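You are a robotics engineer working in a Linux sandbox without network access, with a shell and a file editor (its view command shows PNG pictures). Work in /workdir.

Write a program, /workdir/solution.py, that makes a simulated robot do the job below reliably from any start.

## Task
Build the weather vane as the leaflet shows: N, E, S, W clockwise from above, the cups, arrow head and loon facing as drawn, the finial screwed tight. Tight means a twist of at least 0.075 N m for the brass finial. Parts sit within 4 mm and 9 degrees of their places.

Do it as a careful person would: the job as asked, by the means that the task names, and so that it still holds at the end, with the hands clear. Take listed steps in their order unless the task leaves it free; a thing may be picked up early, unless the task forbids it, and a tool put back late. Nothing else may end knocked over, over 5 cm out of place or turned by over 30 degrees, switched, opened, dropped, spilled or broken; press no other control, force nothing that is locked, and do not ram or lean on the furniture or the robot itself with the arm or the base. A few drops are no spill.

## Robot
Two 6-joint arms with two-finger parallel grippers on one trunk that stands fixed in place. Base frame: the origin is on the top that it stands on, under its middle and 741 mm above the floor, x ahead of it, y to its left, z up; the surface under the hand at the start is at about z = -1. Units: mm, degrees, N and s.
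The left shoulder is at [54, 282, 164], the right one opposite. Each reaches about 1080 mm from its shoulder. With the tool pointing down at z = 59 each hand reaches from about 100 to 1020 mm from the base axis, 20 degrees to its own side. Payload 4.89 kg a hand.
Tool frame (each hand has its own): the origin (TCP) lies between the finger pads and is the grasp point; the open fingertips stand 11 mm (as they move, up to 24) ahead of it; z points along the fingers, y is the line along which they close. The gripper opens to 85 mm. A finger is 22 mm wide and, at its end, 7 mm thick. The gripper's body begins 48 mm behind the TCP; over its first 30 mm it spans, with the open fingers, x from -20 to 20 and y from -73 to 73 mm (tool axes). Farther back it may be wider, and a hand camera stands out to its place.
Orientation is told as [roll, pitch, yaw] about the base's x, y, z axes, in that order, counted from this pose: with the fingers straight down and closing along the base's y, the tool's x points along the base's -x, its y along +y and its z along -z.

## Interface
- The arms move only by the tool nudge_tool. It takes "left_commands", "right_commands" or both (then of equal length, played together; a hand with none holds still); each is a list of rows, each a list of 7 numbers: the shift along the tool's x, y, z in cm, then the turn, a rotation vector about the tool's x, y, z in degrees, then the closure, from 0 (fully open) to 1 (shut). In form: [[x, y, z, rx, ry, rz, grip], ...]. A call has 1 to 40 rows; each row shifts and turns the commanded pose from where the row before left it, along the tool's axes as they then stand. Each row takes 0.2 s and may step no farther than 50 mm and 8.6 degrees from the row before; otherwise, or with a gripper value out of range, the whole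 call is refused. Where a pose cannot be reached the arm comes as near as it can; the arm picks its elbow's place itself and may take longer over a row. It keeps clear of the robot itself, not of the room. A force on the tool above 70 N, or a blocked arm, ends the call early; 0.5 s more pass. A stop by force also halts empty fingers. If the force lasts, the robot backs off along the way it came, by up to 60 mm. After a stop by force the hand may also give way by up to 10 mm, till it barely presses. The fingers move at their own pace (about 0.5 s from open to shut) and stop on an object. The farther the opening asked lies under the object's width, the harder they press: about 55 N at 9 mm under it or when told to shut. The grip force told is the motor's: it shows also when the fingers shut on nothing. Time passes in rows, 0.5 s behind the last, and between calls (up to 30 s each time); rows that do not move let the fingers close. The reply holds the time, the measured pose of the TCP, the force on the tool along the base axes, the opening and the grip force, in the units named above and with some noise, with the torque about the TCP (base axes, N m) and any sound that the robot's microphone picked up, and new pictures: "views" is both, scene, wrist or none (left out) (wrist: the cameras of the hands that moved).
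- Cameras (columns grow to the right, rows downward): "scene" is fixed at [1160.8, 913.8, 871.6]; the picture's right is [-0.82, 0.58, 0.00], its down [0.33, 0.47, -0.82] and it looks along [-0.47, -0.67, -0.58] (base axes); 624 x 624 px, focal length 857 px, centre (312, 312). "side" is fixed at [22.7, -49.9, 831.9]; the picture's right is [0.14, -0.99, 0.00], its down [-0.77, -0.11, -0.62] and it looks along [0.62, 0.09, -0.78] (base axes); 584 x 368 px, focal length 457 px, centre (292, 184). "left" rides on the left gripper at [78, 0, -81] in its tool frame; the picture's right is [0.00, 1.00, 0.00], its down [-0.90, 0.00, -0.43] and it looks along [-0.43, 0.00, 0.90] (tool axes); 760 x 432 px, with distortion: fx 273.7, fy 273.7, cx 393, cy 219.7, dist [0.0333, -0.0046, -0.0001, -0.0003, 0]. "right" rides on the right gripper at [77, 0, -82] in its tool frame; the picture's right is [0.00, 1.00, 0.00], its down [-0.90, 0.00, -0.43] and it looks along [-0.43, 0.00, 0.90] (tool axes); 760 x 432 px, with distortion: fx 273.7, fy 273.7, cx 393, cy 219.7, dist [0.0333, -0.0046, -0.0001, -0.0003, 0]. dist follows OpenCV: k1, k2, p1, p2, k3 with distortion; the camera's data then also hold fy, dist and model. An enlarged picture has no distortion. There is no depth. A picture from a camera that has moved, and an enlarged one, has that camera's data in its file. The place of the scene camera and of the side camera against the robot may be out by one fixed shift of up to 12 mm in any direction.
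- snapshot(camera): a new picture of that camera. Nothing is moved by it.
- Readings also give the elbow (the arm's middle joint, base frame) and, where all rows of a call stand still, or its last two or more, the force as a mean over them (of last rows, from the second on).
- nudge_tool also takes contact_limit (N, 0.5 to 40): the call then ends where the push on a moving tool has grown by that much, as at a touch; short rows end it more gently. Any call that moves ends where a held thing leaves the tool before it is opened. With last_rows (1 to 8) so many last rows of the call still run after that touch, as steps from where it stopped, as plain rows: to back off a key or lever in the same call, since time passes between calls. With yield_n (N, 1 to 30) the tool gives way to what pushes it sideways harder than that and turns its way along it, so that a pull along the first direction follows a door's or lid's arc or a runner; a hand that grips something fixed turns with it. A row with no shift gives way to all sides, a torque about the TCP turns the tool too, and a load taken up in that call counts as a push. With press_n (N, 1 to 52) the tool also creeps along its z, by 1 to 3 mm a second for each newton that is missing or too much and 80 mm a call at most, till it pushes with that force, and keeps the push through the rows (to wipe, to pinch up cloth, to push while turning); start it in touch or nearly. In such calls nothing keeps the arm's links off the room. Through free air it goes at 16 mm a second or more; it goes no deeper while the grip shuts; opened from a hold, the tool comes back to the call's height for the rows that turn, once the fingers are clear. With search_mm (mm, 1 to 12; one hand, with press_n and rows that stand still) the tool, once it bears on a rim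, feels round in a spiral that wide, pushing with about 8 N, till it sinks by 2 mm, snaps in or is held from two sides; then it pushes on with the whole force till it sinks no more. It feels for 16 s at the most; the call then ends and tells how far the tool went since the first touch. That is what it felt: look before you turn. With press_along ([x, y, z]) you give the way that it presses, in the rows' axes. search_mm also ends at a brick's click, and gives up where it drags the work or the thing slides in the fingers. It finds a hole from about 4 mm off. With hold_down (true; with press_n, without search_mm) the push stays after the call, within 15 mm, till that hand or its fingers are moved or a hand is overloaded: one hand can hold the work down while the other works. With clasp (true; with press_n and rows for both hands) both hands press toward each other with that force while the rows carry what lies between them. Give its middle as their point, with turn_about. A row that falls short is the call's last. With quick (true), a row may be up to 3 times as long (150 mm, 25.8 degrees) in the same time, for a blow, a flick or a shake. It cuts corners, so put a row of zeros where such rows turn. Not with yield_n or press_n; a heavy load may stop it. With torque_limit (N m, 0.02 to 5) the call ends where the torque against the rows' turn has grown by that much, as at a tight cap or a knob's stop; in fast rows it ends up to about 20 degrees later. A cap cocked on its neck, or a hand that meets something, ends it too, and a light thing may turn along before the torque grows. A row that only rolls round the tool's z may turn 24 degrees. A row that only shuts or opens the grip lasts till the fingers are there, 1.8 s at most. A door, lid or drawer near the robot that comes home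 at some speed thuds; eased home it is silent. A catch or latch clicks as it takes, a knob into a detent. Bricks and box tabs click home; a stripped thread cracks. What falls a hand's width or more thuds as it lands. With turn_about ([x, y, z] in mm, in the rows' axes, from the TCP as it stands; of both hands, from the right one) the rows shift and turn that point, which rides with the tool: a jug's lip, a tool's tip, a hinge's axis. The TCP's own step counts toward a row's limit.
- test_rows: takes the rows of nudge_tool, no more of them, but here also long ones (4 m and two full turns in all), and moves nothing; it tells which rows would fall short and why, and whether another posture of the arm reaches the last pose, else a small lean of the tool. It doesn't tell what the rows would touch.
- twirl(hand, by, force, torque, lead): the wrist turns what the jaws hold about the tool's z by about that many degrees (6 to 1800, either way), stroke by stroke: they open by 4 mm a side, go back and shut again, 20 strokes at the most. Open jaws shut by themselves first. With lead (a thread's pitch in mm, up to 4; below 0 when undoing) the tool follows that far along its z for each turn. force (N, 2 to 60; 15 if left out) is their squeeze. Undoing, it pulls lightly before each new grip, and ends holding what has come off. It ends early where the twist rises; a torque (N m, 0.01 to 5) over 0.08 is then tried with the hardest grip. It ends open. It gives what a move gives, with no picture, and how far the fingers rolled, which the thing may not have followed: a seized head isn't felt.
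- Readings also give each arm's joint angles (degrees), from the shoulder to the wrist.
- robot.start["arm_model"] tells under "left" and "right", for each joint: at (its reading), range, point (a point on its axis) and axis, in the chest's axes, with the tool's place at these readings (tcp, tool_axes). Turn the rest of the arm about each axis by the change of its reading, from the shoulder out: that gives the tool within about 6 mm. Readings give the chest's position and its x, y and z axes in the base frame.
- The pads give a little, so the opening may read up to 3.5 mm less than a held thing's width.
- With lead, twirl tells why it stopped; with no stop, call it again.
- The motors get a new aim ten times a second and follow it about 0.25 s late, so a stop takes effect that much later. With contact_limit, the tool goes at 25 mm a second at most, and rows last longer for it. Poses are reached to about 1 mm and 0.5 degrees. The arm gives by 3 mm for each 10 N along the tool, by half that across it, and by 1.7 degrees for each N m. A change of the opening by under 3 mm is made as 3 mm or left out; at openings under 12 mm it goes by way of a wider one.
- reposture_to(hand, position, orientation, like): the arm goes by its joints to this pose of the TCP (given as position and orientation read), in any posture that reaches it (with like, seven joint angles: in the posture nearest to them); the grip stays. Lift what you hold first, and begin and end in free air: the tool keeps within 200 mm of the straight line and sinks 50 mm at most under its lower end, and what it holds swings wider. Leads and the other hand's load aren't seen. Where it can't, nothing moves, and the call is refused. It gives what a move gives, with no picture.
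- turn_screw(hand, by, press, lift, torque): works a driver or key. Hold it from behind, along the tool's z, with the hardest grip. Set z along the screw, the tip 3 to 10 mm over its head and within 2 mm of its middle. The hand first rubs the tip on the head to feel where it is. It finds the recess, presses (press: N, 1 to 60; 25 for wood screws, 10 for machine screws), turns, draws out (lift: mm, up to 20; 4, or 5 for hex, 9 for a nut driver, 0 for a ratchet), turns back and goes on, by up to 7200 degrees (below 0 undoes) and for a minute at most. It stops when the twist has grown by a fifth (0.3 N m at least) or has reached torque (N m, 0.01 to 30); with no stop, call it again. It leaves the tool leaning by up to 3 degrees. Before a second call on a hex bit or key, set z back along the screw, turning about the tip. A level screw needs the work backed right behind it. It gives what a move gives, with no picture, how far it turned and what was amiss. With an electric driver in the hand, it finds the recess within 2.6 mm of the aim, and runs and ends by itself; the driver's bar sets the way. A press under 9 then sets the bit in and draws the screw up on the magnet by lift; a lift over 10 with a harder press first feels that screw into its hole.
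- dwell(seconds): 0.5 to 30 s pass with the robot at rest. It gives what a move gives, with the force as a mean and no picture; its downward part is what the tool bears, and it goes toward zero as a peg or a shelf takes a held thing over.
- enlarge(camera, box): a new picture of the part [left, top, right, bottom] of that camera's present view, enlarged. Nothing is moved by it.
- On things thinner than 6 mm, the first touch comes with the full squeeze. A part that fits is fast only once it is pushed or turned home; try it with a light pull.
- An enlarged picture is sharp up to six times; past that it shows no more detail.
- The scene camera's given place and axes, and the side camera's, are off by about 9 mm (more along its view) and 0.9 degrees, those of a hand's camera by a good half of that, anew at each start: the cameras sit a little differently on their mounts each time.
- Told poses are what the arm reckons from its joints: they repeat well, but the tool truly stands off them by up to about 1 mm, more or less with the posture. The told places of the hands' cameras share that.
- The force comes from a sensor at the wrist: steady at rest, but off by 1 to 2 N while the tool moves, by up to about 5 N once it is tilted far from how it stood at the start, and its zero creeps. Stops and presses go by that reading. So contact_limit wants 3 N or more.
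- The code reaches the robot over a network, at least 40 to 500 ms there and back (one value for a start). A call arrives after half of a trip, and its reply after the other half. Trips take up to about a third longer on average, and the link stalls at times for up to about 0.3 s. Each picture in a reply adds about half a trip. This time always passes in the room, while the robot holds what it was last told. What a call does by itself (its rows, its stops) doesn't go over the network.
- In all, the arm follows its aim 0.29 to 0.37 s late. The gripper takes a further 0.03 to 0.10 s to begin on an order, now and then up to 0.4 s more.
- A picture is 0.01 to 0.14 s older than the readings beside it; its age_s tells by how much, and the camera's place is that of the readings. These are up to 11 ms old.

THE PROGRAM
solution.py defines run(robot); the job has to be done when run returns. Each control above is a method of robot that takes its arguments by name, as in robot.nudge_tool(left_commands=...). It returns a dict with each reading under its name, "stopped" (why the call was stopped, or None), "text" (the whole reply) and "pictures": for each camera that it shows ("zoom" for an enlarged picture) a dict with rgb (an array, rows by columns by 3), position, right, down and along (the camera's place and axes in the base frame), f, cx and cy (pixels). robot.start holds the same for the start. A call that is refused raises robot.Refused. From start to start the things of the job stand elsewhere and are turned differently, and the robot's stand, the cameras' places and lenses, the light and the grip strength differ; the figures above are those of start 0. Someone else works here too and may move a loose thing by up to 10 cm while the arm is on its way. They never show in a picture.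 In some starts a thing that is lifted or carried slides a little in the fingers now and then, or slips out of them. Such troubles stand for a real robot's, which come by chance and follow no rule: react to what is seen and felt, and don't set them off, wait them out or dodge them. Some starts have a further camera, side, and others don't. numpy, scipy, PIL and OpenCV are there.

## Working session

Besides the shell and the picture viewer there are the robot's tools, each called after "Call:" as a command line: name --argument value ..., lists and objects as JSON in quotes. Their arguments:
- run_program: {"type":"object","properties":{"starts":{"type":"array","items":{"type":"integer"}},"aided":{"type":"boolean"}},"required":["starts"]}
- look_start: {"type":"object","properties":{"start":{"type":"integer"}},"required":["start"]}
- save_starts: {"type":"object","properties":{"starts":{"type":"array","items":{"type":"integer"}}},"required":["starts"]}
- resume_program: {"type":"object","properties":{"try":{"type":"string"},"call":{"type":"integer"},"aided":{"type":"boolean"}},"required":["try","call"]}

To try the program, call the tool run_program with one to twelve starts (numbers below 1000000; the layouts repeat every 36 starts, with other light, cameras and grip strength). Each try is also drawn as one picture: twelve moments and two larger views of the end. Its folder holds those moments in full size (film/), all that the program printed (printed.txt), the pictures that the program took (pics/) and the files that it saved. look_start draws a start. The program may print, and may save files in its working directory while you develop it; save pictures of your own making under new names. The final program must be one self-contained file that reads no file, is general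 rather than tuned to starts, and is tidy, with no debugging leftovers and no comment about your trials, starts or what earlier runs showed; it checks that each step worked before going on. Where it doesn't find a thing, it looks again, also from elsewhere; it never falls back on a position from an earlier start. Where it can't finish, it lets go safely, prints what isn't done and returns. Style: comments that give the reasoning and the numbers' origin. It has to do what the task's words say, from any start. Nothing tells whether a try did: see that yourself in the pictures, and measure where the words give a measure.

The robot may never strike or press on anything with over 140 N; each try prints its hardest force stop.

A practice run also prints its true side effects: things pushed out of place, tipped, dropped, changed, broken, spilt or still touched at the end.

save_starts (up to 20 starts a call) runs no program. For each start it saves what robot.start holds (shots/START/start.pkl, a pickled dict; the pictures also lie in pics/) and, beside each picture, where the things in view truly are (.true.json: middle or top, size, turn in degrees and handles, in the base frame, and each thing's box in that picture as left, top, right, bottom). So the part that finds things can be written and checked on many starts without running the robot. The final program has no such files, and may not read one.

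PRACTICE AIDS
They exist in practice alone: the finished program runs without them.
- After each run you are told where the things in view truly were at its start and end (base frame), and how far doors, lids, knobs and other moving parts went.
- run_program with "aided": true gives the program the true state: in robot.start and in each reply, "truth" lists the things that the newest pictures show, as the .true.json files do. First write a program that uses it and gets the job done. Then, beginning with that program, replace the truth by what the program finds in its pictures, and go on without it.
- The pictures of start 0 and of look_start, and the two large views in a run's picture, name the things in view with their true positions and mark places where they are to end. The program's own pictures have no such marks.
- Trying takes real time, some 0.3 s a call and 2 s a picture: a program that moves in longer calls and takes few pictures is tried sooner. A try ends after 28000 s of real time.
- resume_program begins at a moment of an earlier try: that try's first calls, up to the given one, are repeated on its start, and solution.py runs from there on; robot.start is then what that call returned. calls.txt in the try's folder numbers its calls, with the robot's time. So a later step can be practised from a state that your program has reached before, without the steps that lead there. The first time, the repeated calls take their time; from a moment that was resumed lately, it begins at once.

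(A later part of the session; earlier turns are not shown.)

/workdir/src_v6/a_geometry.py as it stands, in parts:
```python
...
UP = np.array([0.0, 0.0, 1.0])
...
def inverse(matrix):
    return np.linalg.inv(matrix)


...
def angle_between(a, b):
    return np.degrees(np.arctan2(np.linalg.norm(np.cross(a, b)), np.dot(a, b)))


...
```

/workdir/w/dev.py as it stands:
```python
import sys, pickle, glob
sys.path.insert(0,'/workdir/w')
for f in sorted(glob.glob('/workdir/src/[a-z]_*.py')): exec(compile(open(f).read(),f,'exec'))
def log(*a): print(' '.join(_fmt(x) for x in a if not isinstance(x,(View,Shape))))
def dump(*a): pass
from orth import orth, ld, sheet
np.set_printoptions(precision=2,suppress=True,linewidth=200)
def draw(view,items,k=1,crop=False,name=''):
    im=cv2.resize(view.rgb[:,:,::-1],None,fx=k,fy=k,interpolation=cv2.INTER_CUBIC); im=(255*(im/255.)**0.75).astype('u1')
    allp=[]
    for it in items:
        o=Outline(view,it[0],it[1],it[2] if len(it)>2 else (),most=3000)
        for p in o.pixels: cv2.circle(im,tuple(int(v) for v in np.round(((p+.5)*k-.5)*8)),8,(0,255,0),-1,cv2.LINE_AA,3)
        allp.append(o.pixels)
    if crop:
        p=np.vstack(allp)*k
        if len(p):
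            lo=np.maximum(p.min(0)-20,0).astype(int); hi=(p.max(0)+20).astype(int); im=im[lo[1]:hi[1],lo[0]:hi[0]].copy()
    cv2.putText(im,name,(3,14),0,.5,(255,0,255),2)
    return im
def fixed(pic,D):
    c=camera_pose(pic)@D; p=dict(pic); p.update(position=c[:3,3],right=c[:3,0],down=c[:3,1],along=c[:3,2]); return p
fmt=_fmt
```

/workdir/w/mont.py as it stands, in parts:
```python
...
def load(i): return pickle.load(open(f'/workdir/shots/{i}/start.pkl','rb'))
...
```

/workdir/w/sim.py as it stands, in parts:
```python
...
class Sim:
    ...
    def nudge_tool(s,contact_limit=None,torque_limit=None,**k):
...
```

View /workdir/w/o1.png

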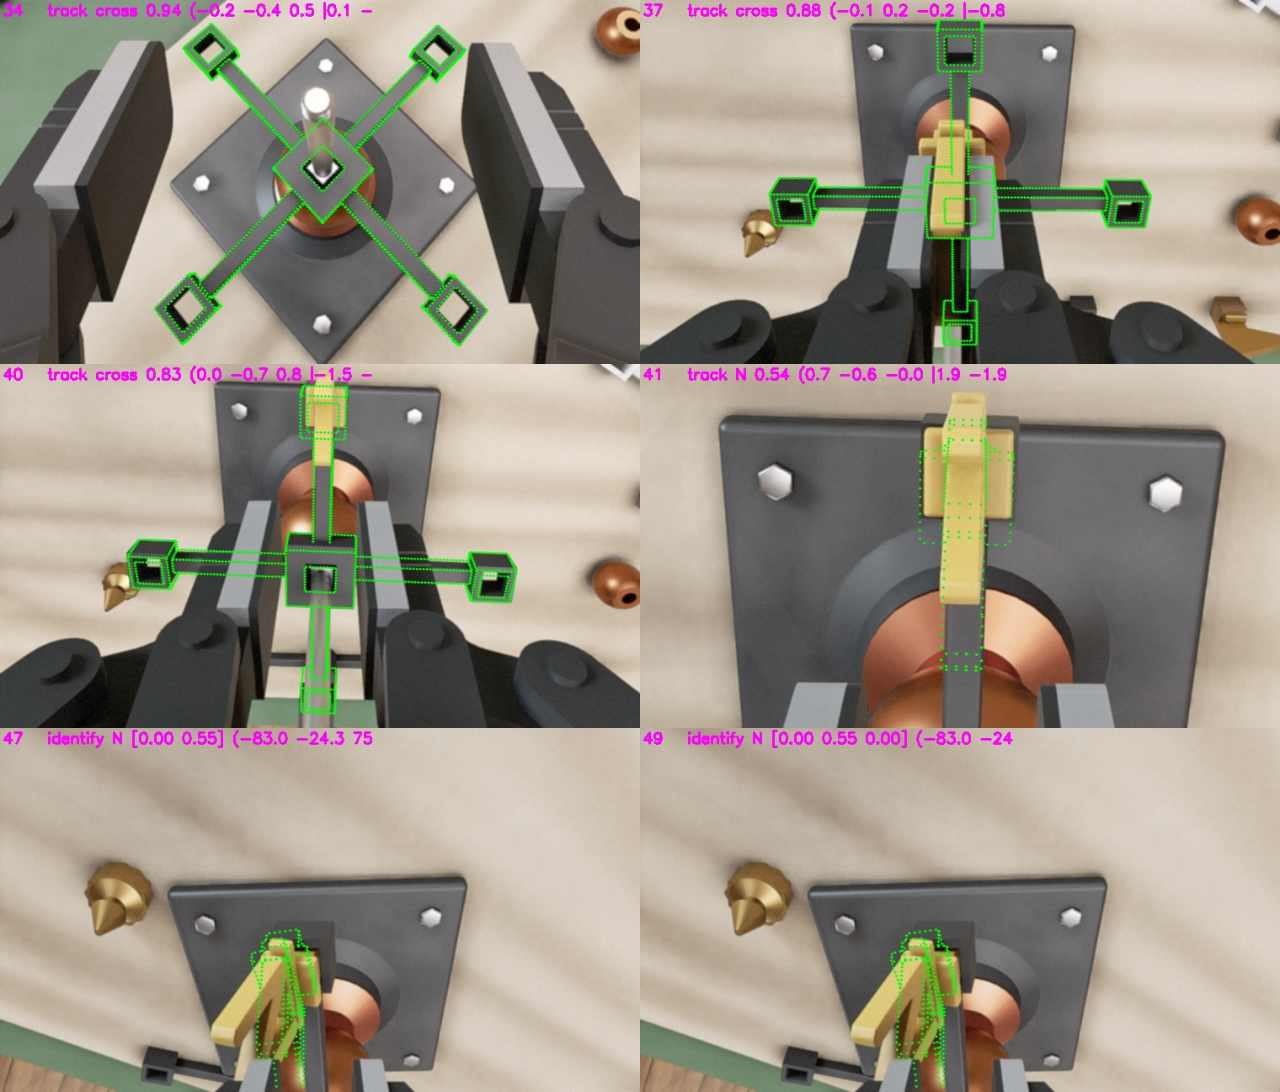

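View /workdir/w/o.png

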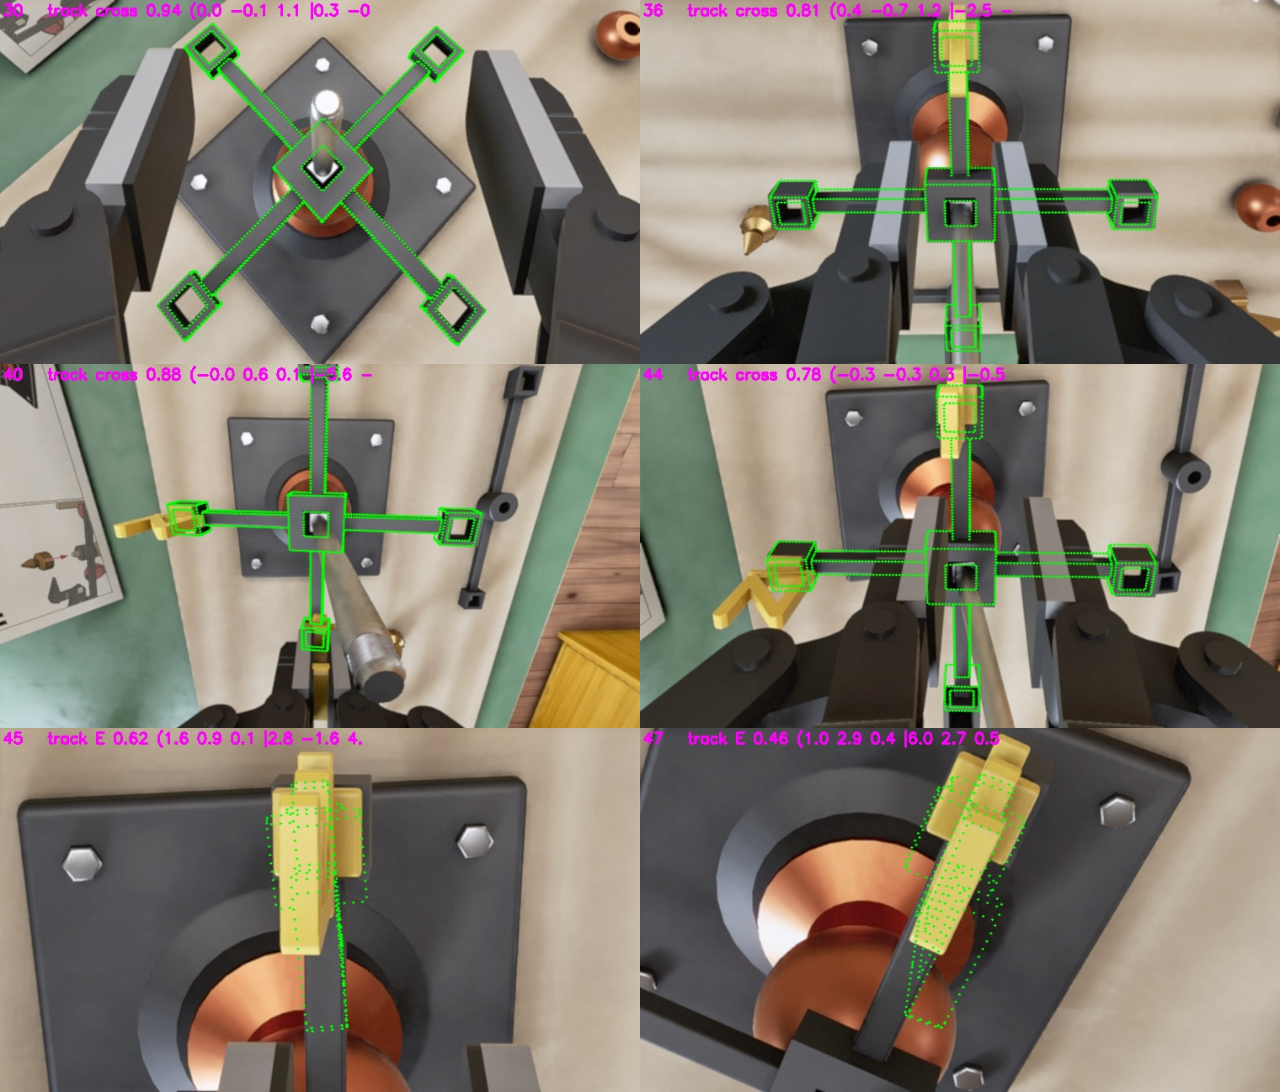

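View /workdir/runs/032_start240/film.png

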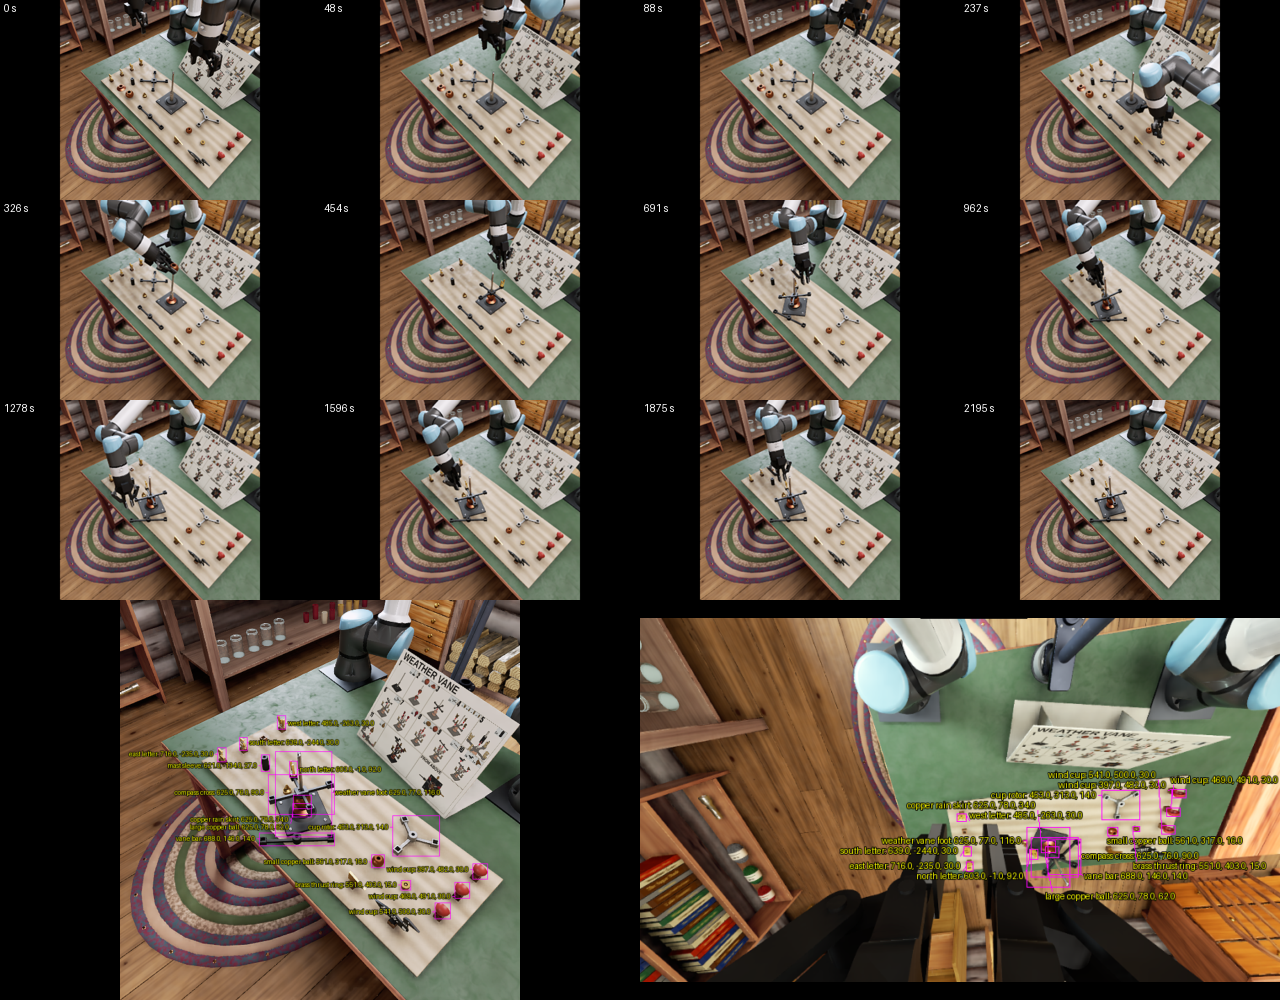

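```bash
cd /workdir/w && cat > t71.py <<'E'
from dev import *
import os
for d in sorted(glob.glob('/workdir/runs/0[23]*')):
    out=[]
    for n in ('03','04','05','06','07','08'):
        f=f'{d}/state{n}.pkl'
        if not os.path.exists(f): continue
        st=pickle.load(open(f,'rb')); c=inverse(st['foot'])@st['parts'][2][0]
        e=Rotation.from_matrix(c[:3,:3]).as_euler('xyz',True); out.append('%4.1f(%4.1f %4.1f)'%(c[2,3]-80*st['scale'],e[0],e[1]))
    if out: print(d[-12:],'%.3f'%st['scale'],*out)
E
python3 t71.py; grep -n "== call" ../runs/032_start240/log.txt | head -5;  sed -n 205,226p ../runs/032_start240/calls.txt
```

```text
/021_start48 0.973  0.0( 0.0  0.0)  0.8(-5.0  0.8)  1.8(-5.3  6.0)  0.9(-0.1  0.1)  0.5(-0.5 -1.3)  0.5(-0.5 -1.3)
/021_start68 0.923  0.0(-0.0  0.0)  0.2(-0.3 -0.2)  0.5(-0.1 -0.0)  0.6( 0.2 -0.1)  0.7(-0.4 -0.3)  0.7(-0.4 -0.3)
027_start212 0.924  0.6( 0.2 -0.1)  0.5(-0.1  0.0)  0.6( 0.0  0.2)  0.4( 0.2  0.1)  0.4( 0.0 -0.1)  0.4( 0.0 -0.1)
027_start213 0.948  0.6( 0.0 -0.2)  2.1(-8.6 -0.3)  2.5(-8.0  0.4)  3.3(-1.7  2.6)  0.6(-0.1  0.1)  0.6(-0.1  0.1)
027_start214 0.925  0.6( 0.1 -0.1)  0.6(-0.1 -0.1)  0.3(-0.1  0.2)  0.4( 0.2 -0.0)  0.3( 0.2 -0.2)  0.3( 0.2 -0.2)
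027_start215 0.926  0.9( 0.1 -0.0)  0.9(-0.1 -0.1)
027_start216 0.943  0.4(-0.1  0.0)  1.2(-0.5  0.1)  2.1(-3.7  3.6)  1.2(-0.3  0.1)  0.7(-0.2  0.0)  0.7(-0.2  0.0)
027_start217 0.990  0.3(-0.0 -0.1)  0.2(-0.0  0.0)  0.1(-0.0  0.1) -0.1( 0.2  0.0)  0.2(-0.1 -0.4)  0.2(-0.1 -0.4)
027_start218 0.978  0.2( 0.1  0.0)  0.7(-0.1 -0.1)  1.6(-4.9  4.0)  1.0(-0.3 -0.1)  0.8(-0.1 -0.1)  0.8(-0.1 -0.1)
027_start219 0.943  0.6( 0.1 -0.1)  0.1(-0.2  0.0)  0.0(-0.2  0.4)  0.3( 0.7  0.2)  0.0(-0.1 -0.2)  0.0(-0.1 -0.2)
027_start220 0.969  0.6( 0.0 -0.1)  0.7(-1.9  0.0)  2.2(-6.2  6.5)  1.1(-0.3 -0.0)  0.6( 0.0 -0.0)  0.6( 0.0 -0.0)
027_start221 0.970  0.4( 0.0 -0.1)  0.7(-0.1  0.1)  0.6( 0.0  0.2)  0.4( 0.6  0.0)  0.3( 0.0 -0.1)  0.3( 0.0 -0.1)
027_start222 0.995  0.3(-0.1 -0.2)  2.0(-8.5 -0.5)  3.2(-7.3  0.2)  1.4(-0.5 -0.1)  0.5(-0.1 -0.2)  0.5(-0.1 -0.2)
027_start223 0.963  0.8( 0.2  0.0)  2.5(-8.9 -1.3)  3.4(-13.1  1.8)  3.6(-6.2  6.2)  2.0(-0.2  0.5)  2.0(-0.2  0.5)
031_start224 0.964  0.4( 0.1 -0.1)  1.2(-4.5 -0.1)  2.4(-7.0  7.2)  0.8(-0.2  0.1)  0.4(-0.1 -0.1)  0.4(-0.1 -0.1)
031_start225 0.973  0.8( 0.1 -0.1)  2.1(-7.9  0.1)  2.5(-7.4  1.2)  3.0(-6.0  7.8)  2.0(-0.1  0.1)  2.0(-0.1  0.1)
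031_start226 0.927  0.9( 0.2 -0.2)  0.5(-0.6 -0.1)  1.2(-3.1  3.6)  1.2( 0.6  0.1)  1.0( 0.4 -1.2)  1.0( 0.4 -1.2)
031_start227 0.980  0.4( 0.3 -0.1)  0.7(-0.6  0.1)  2.9(-4.2  6.1)  2.4(-0.3  1.0)  1.3(-0.0  0.2)  1.3(-0.0  0.2)
031_start228 0.972  0.7( 0.1 -0.1)  0.5(-0.3  0.0)  1.2(-2.3  3.7)  0.8( 0.4  0.0)  0.6(-0.2 -0.5)  0.6(-0.2 -0.5)
031_start229 0.973  0.8( 0.1 -0.1)  2.3(-8.3 -0.3)  3.0(-7.9  6.4)  1.7(-0.2 -0.2)  0.9(-0.1 -0.1)  0.9(-0.1 -0.1)
031_start230 0.946  0.8( 0.2 -0.1)  0.4(-0.1  0.1)  1.5(-4.2  4.9)  0.7( 0.2 -0.0)  0.2( 0.0 -0.0)  0.2( 0.0 -0.0)
031_start231 0.996  0.6(-0.0 -0.0)  0.8(-0.2 -0.2)  0.5(-0.0  0.0)  0.3( 0.4 -0.2)  0.7(-0.0 -0.4)  0.7(-0.0 -0.4)
031_start232 0.932  0.7( 0.2 -0.1)  0.6(-0.3  0.0)  1.8(-1.9  8.7)  1.0( 0.0  0.0)  0.7( 0.1 -0.6)  0.7( 0.1 -0.6)
031_start233 0.981  0.3( 0.0 -0.1)  0.8(-0.3 -0.1)  1.9(-6.0  5.7)  1.0(-0.4  0.1)  0.6(-0.0 -0.1)  0.6(-0.0 -0.1)
031_start234 0.956  0.4( 0.0 -0.0)  1.6(-3.0  0.5)  3.0(-11.8  2.0)  3.7(-7.9  8.9)  3.3(-2.1  2.1)  3.3(-2.1  2.1)
031_start235 0.944  0.4( 0.2 -0.1)  1.8(-9.8 -0.9)  2.8(-10.7  2.5)  3.2(-8.3  9.7)  3.2(-2.8  8.8)  3.2(-2.8  8.8)
032_start236 0.960  0.8( 0.2  0.0)  0.3(-0.4  0.1)  0.4(-0.1  0.5)  0.4( 0.5 -0.1)  0.6( 0.1  0.1)  0.6( 0.1  0.1)
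032_start237 0.954  1.1( 0.3 -0.2)  1.7(-3.9 -1.6)
032_start238 0.943  0.5( 0.2 -0.1) -0.2(-0.1 -0.0)  1.5(-0.4  8.1)  0.9( 0.1 -0.1)  0.6( 0.2 -0.1)  0.6( 0.2 -0.1)
032_start239 0.988  0.9( 0.1 -0.1)  1.0(-0.3  0.0)  1.3(-0.2  0.2)  1.0( 1.8 -0.0)  0.8(-0.1 -0.4)  0.8(-0.1 -0.4)
032_start240 0.962  0.5( 0.1 -0.1)
032_start241 0.968  1.0( 0.2 -0.1)  0.8(-0.3  0.0)  1.3( 0.0  0.0)  1.2( 0.4  0.0)  1.0(-0.0  0.1)  1.0(-0.0  0.1)
032_start242 0.997  0.6( 0.1 -0.1)  0.8( 0.4  0.1)  1.3(-2.9  3.0)  1.0( 0.0  0.1)  0.7( 0.0  0.0)  0.7( 0.0  0.0)
032_start243 0.933  0.9( 0.1 -0.1)  3.1(-13.4  0.5)  3.4(-12.0  6.1)  4.0(-9.1  8.9)  3.9(-3.6  7.3)  3.9(-3.6  7.3)
032_start244 0.987  0.6( 0.1 -0.0)  0.2(-0.2  0.0)  0.8(-1.7  2.1)  0.5( 0.1  0.0)  0.2( 0.1 -0.2)  0.2( 0.1 -0.2)
032_start245 0.926  0.9( 0.2  0.2)  0.5(-0.7  0.0)  1.4(-5.2  5.6)  1.3( 0.1  0.1)  0.6( 0.1 -0.5)  0.6( 0.1 -0.5)
032_start246 0.940  0.7( 0.2 -0.1)  2.3(-9.2  0.4)  2.8(-9.9  1.9)  2.8(-2.3 -1.2)  0.9(-0.1 -0.1)  0.9(-0.1 -0.1)
032_start267 0.993  0.4( 0.2  0.0) -0.0(-0.3 -0.0)  0.0(-0.1  0.3)  0.2( 0.4 -0.1)  0.1( 0.1 -0.3)  0.1( 0.1 -0.3)
36:== call 105 t 237.50 cpu 169.56 wall 883.94
49:== call 136 t 299.60 cpu 178.80 wall 962.11
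62:== call 162 t 348.70 cpu 187.52 wall 1031.82
75:== call 189 t 394.30 cpu 192.04 wall 1090.34
93:== call 226 t 443.10 cpu 196.67 wall 1161.45
205 414.4 s enlarge
206 417.0 s nudge_tool
207 418.0 s nudge_tool
208 419.0 s nudge_tool
209 420.0 s nudge_tool
210 421.0 s nudge_tool
211 423.6 s nudge_tool
212 425.7 s nudge_tool
213 426.9 s nudge_tool
214 428.5 s nudge_tool
215 429.9 s nudge_tool
216 430.1 s enlarge
217 430.5 s enlarge
218 430.9 s test_rows
219 432.5 s nudge_tool
220 432.7 s enlarge
221 433.2 s test_rows
222 436.2 s nudge_tool
223 436.4 s enlarge
224 437.0 s test_rows
225 443.1 s nudge_tool
226 443.3 s enlarge
```

View /workdir/w/leaflet.png

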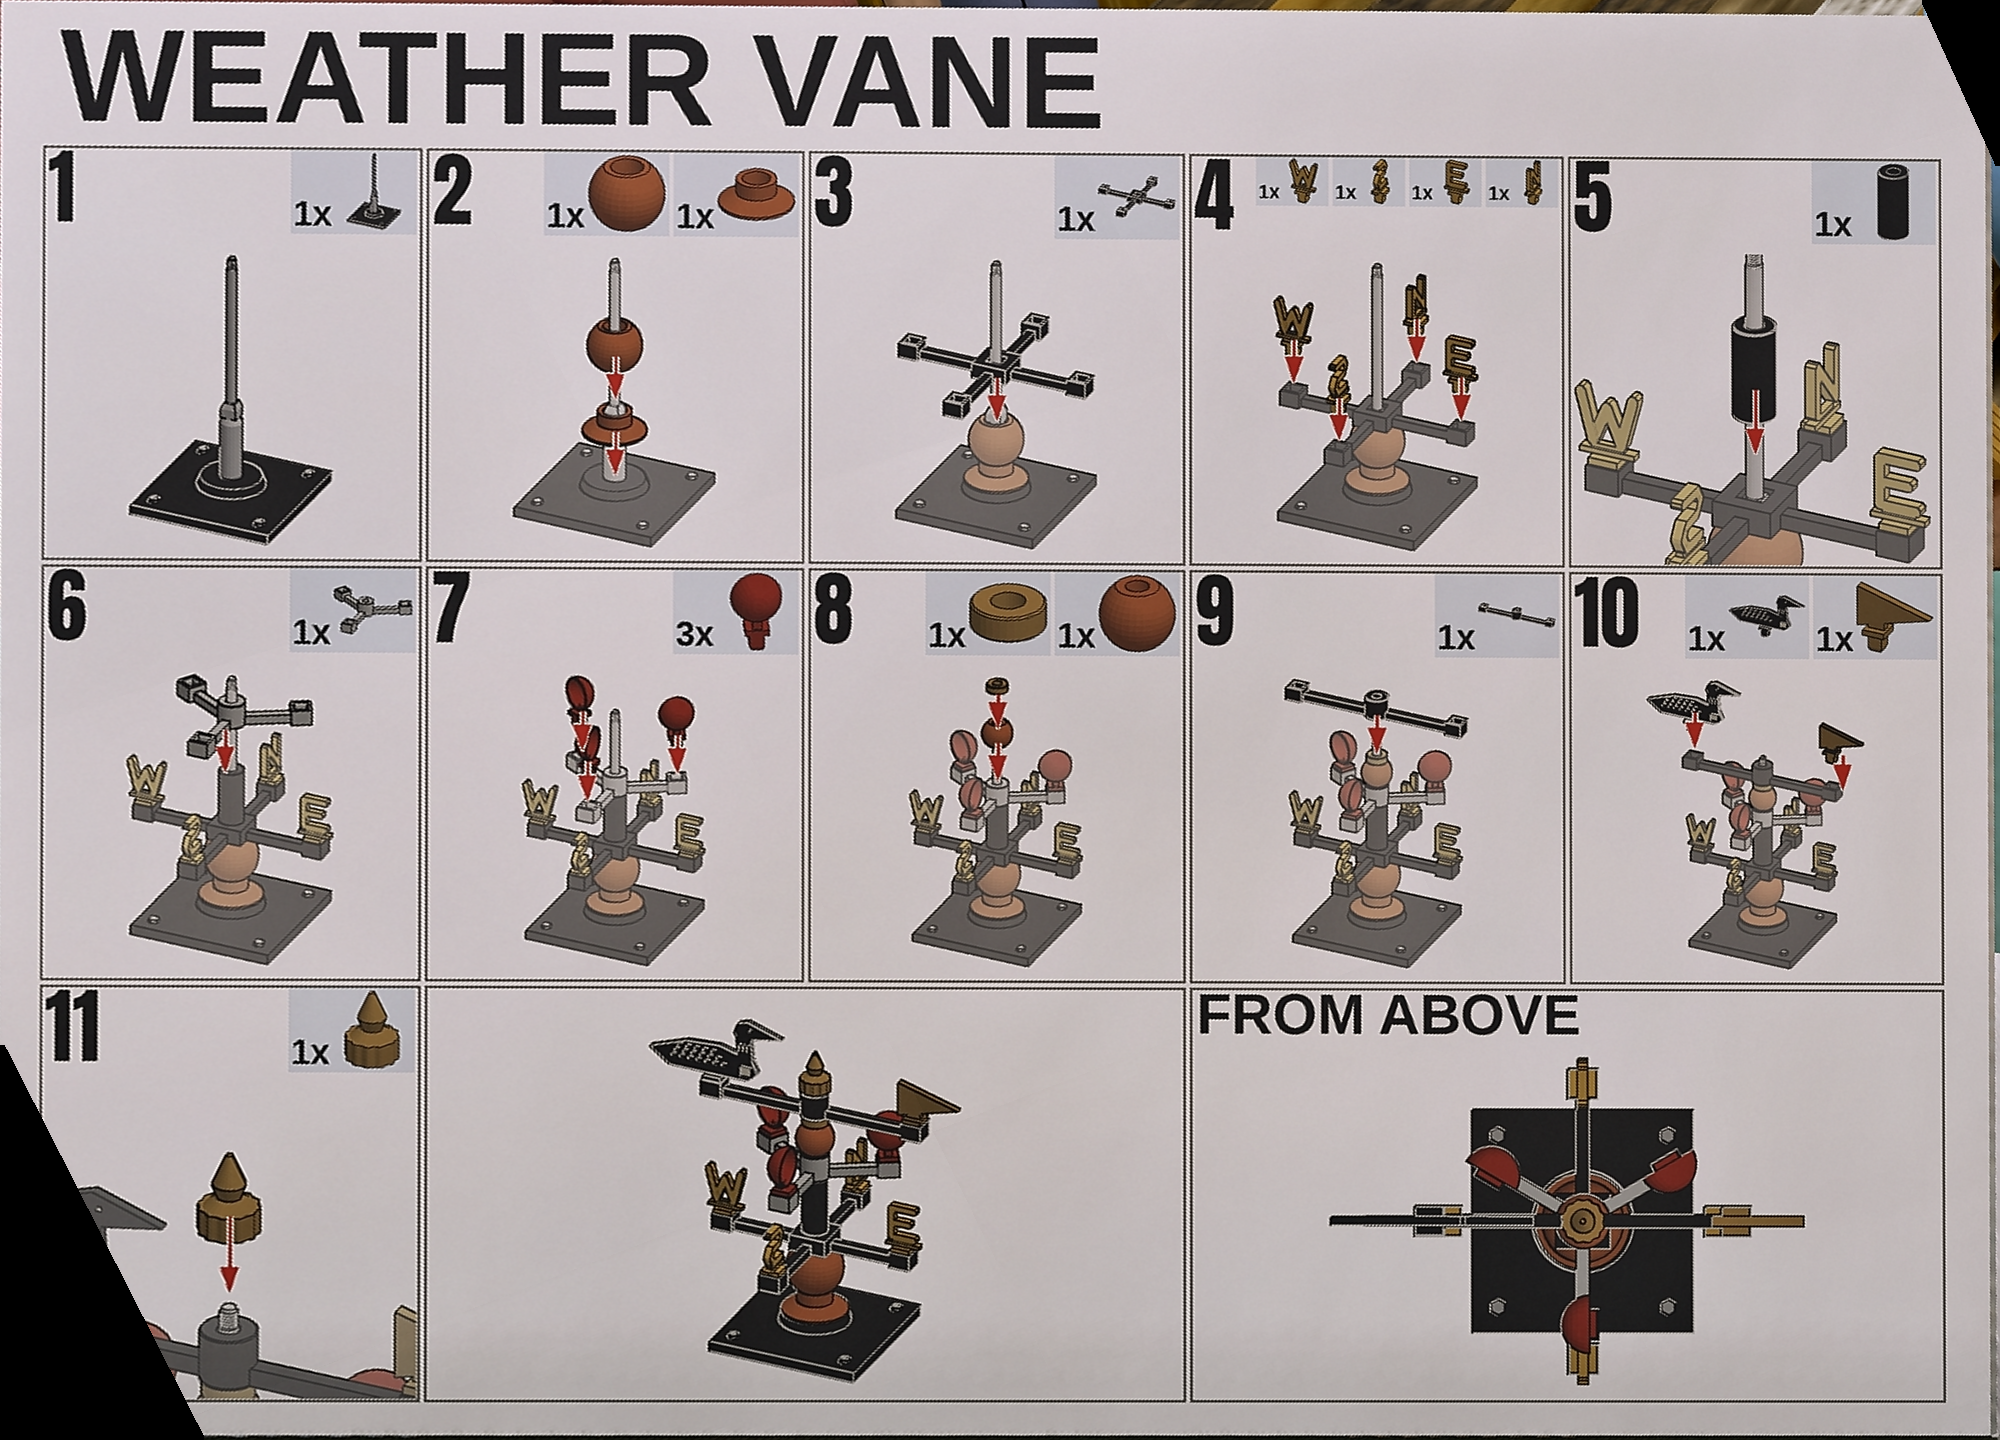

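```bash
cd /workdir
cat > solution.py <<'E'
def run(robot):
    def show(r):
        t={x['name']:x for x in (r.get('truth') or [])} if isinstance(r.get('truth'),list) else {x['name']:x for x in r['truth']['things']}
        print(r['time_s'],*[(t[n]['centre'],t[n]['yaw'],t[n]['tilt']) for n in ('compass cross','north letter') if n in t])
    show(robot.nudge_tool(right_commands=[[0,0,0,0,0,0,1-18/85]],views='scene'))
    show(robot.nudge_tool(right_commands=[[0,0,-1,0,0,0,1-18/85]]*3,views='scene'))
    show(robot.nudge_tool(right_commands=[[0,0,-2,0,0,0,1-18/85]]*2,views='scene'))
    for k in (1,1,5,10,20,40,40,40,40):
        show(robot.nudge_tool(right_commands=[[0,0,0,0,0,0,1-18/85]]*k,views='scene'))
E
cd w; cat > t72.py <<'E'
from dev import *
import os
for d in sorted(glob.glob('/workdir/runs/03*')):
    out=[]
    for n,k in (('10',8),('11',8),('12',8),('16',14),('17',14)):
        f=f'{d}/state{n}.pkl'
        if not os.path.exists(f): continue
        st=pickle.load(open(f,'rb')); c=inverse(st['foot'])@st['parts'][k][0]
        out.append('%4.1f(%4.1f)'%(c[2,3]-(144 if k==8 else 200)*st['scale'],angle_between(c[:3,2],UP)))
    if out: print(d[-12:],*out)
E
python3 t72.py
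```

```text
031_start224  0.9( 3.0)  0.4( 3.3)  0.3( 0.4)  1.2( 3.1)  1.0( 1.4)
031_start225  1.3( 0.3)  0.8( 0.7)  0.5( 3.1)  1.3( 3.4)  1.3( 2.0)
031_start226  1.0( 3.1)  0.3( 0.8)  0.1( 0.8)  0.6( 3.4)  0.3( 0.6)
031_start227  1.9( 3.1)  1.3( 3.4)  1.2( 0.2)  1.1( 3.0)  0.9( 1.4)
031_start228  1.9( 2.1)  1.1( 0.2)  0.6( 0.2)  1.3( 3.3)  1.3( 2.1)
031_start229  0.6( 0.5) -0.2( 0.3) -0.2( 0.3)  0.9( 3.3)  0.8( 0.7)
031_start230  1.9( 1.6)  1.7( 3.3)  1.7( 0.3)  2.0( 3.0)  1.9( 1.1)
031_start231  1.9( 0.9)  0.5( 1.6)  0.4( 1.2)  1.5( 3.0)  1.2( 1.6)
031_start232  1.5( 0.1)  1.5( 0.2)  1.1( 0.4)  1.7( 3.2)  1.6( 1.4)
031_start233  0.5( 0.1) -0.3( 0.5) -0.6( 0.6)  0.6( 2.9)  0.8( 1.6)
031_start234  2.2( 2.5)  1.1( 1.1)  1.3( 0.0)  1.5( 3.6)  1.3( 4.2)
031_start235  0.9( 2.7)  0.2( 1.6)  0.2( 0.4)  0.2( 3.2) -0.6( 2.5)
032_start236  1.8( 2.7)  1.8( 3.1)  1.3( 0.6)  1.8( 5.0)  1.3( 5.1)
032_start238  0.7( 3.0) -0.0( 0.7) -0.4( 0.6)  0.5( 3.5)  0.0( 2.1)
032_start239  1.2( 0.2)  1.0( 0.2)  0.7( 0.4)  1.5( 2.9)  1.4( 1.0)
032_start241  2.2( 1.6)  1.5( 0.2)  0.9( 1.2)  1.4( 3.3)  1.2( 1.1)
032_start242  1.4( 2.7)  0.9( 1.6)  0.9( 0.4)  0.9( 3.1)  0.8( 1.6)
032_start243  0.8( 0.2)  0.7( 0.3)  0.5( 0.3)  1.1( 3.2)  1.0( 2.7)
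032_start244  0.7( 0.1)  0.6( 0.1)  0.2( 0.2)  1.3( 3.0)  1.2( 0.9)
032_start245  1.4( 0.0)  1.3( 0.2)  1.0( 0.5)  1.8( 3.5)  1.5( 1.3)
032_start246  0.4( 0.2)  0.5( 0.3)  0.3( 0.2)  0.8( 3.3)  0.6( 1.2)
032_start267  0.6( 2.6)  0.1( 0.9) -0.4( 0.6)  0.8( 3.0)  0.7( 2.2)
```

Call:
resume_program --try "032_start240" --call 212 --aided true

```text
start 240: the program ran to its end; ended at 477 s after 12 calls; force stops 0; side effects: none; picture: runs/033_start240/film.png
truly, at the start (base frame, mm): weather vane foot middle [517.0, 116.0, 116.0], turned 97.0 degrees; copper rain skirt middle [695.0, -145.0, 13.0], turned 97.0 degrees; large copper ball middle [685.0, -58.0, 22.0], turned 97.0 degrees; compass cross middle [502.0, -81.0, 10.0], turned 142.0 degrees; mast sleeve middle [621.0, -134.0, 27.0], turned 97.0 degrees; cup rotor middle [453.0, 313.0, 14.0], turned 97.0 degrees; small copper ball middle [561.0, 317.0, 16.0], turned 97.0 degrees; brass thrust ring middle [551.0, 403.0, 15.0], turned 97.0 degrees; vane bar middle [671.0, 135.0, 14.0], turned 97.0 degrees; north letter middle [562.0, -254.0, 30.0], turned 97.0 degrees; east letter middle [716.0, -235.0, 30.0], turned 97.0 degrees; south letter middle [639.0, -244.0, 30.0], turned 97.0 degrees; west letter middle [485.0, -263.0, 30.0], turned 97.0 degrees; wind cup middle [397.0, 482.0, 30.0], turned 97.0 degrees; wind cup middle [469.0, 491.0, 30.0], turned 97.0 degrees; wind cup middle [541.0, 499.0, 30.0], turned 97.0 degrees
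truly, at the end (base frame, mm): weather vane foot middle [520.0, 116.0, 116.0], turned 97.0 degrees; copper rain skirt middle [520.0, 116.0, 34.0], turned 73.0 degrees; large copper ball middle [520.0, 116.0, 62.0], turned 125.0 degrees; compass cross middle [519.0, 116.0, 90.0], turned 97.0 degrees; mast sleeve middle [621.0, -134.0, 27.0], turned 97.0 degrees; cup rotor middle [453.0, 313.0, 14.0], turned 97.0 degrees; small copper ball middle [561.0, 317.0, 16.0], turned 97.0 degrees; brass thrust ring middle [551.0, 403.0, 15.0], turned 97.0 degrees; vane bar middle [671.0, 135.0, 14.0], turned 97.0 degrees; north letter middle [440.0, 106.0, 96.0], turned -172.0 degrees; east letter middle [716.0, -235.0, 30.0], turned 97.0 degrees; south letter middle [639.0, -244.0, 30.0], turned 97.0 degrees; west letter middle [485.0, -263.0, 30.0], turned 97.0 degrees; wind cup middle [397.0, 482.0, 30.0], turned 97.0 degrees; wind cup middle [469.0, 491.0, 30.0], turned 97.0 degrees; wind cup middle [541.0, 499.0, 30.0], turned 97.0 degrees
426.9 ([519.0, 115.0, 90.0], 97.0, 10) ([440.0, 106.0, 96.0], -172.0, 10)
428.4 ([519.0, 116.0, 90.0], 97.0, 10) ([440.0, 106.0, 96.0], -172.0, 10)
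429.6 ([519.0, 116.0, 90.0], 97.0, 10) ([440.0, 106.0, 96.0], -172.0, 10)
430.7 ([519.0, 116.0, 90.0], 97.0, 10) ([440.0, 106.0, 96.0], -172.0, 10)
431.8 ([519.0, 116.0, 90.0], 97.0, 10) ([440.0, 106.0, 96.0], -172.0, 10)
433.7 ([519.0, 116.0, 90.0], 97.0, 10) ([440.0, 106.0, 96.0], -172.0, 10)
436.6 ([519.0, 116.0, 90.0], 97.0, 10) ([440.0, 106.0, 96.0], -172.0, 10)
441.4 ([519.0, 116.0, 90.0], 97.0, 10) ([440.0, 106.0, 96.0], -172.0, 10)
450.3 ([519.0, 116.0, 90.0], 97.0, 10) ([440.0, 106.0, 96.0], -172.0, 10)
459.2 ([519.0, 116.0, 90.0], 97.0, 10) ([440.0, 106.0, 96.0], -172.0, 10)
468.1 ([519.0, 116.0, 90.0], 97.0, 10) ([440.0, 106.0, 96.0], -172.0, 10)
476.9 ([519.0, 116.0, 90.0], 97.0, 10) ([440.0, 106.0, 96.0], -172.0, 10)
```

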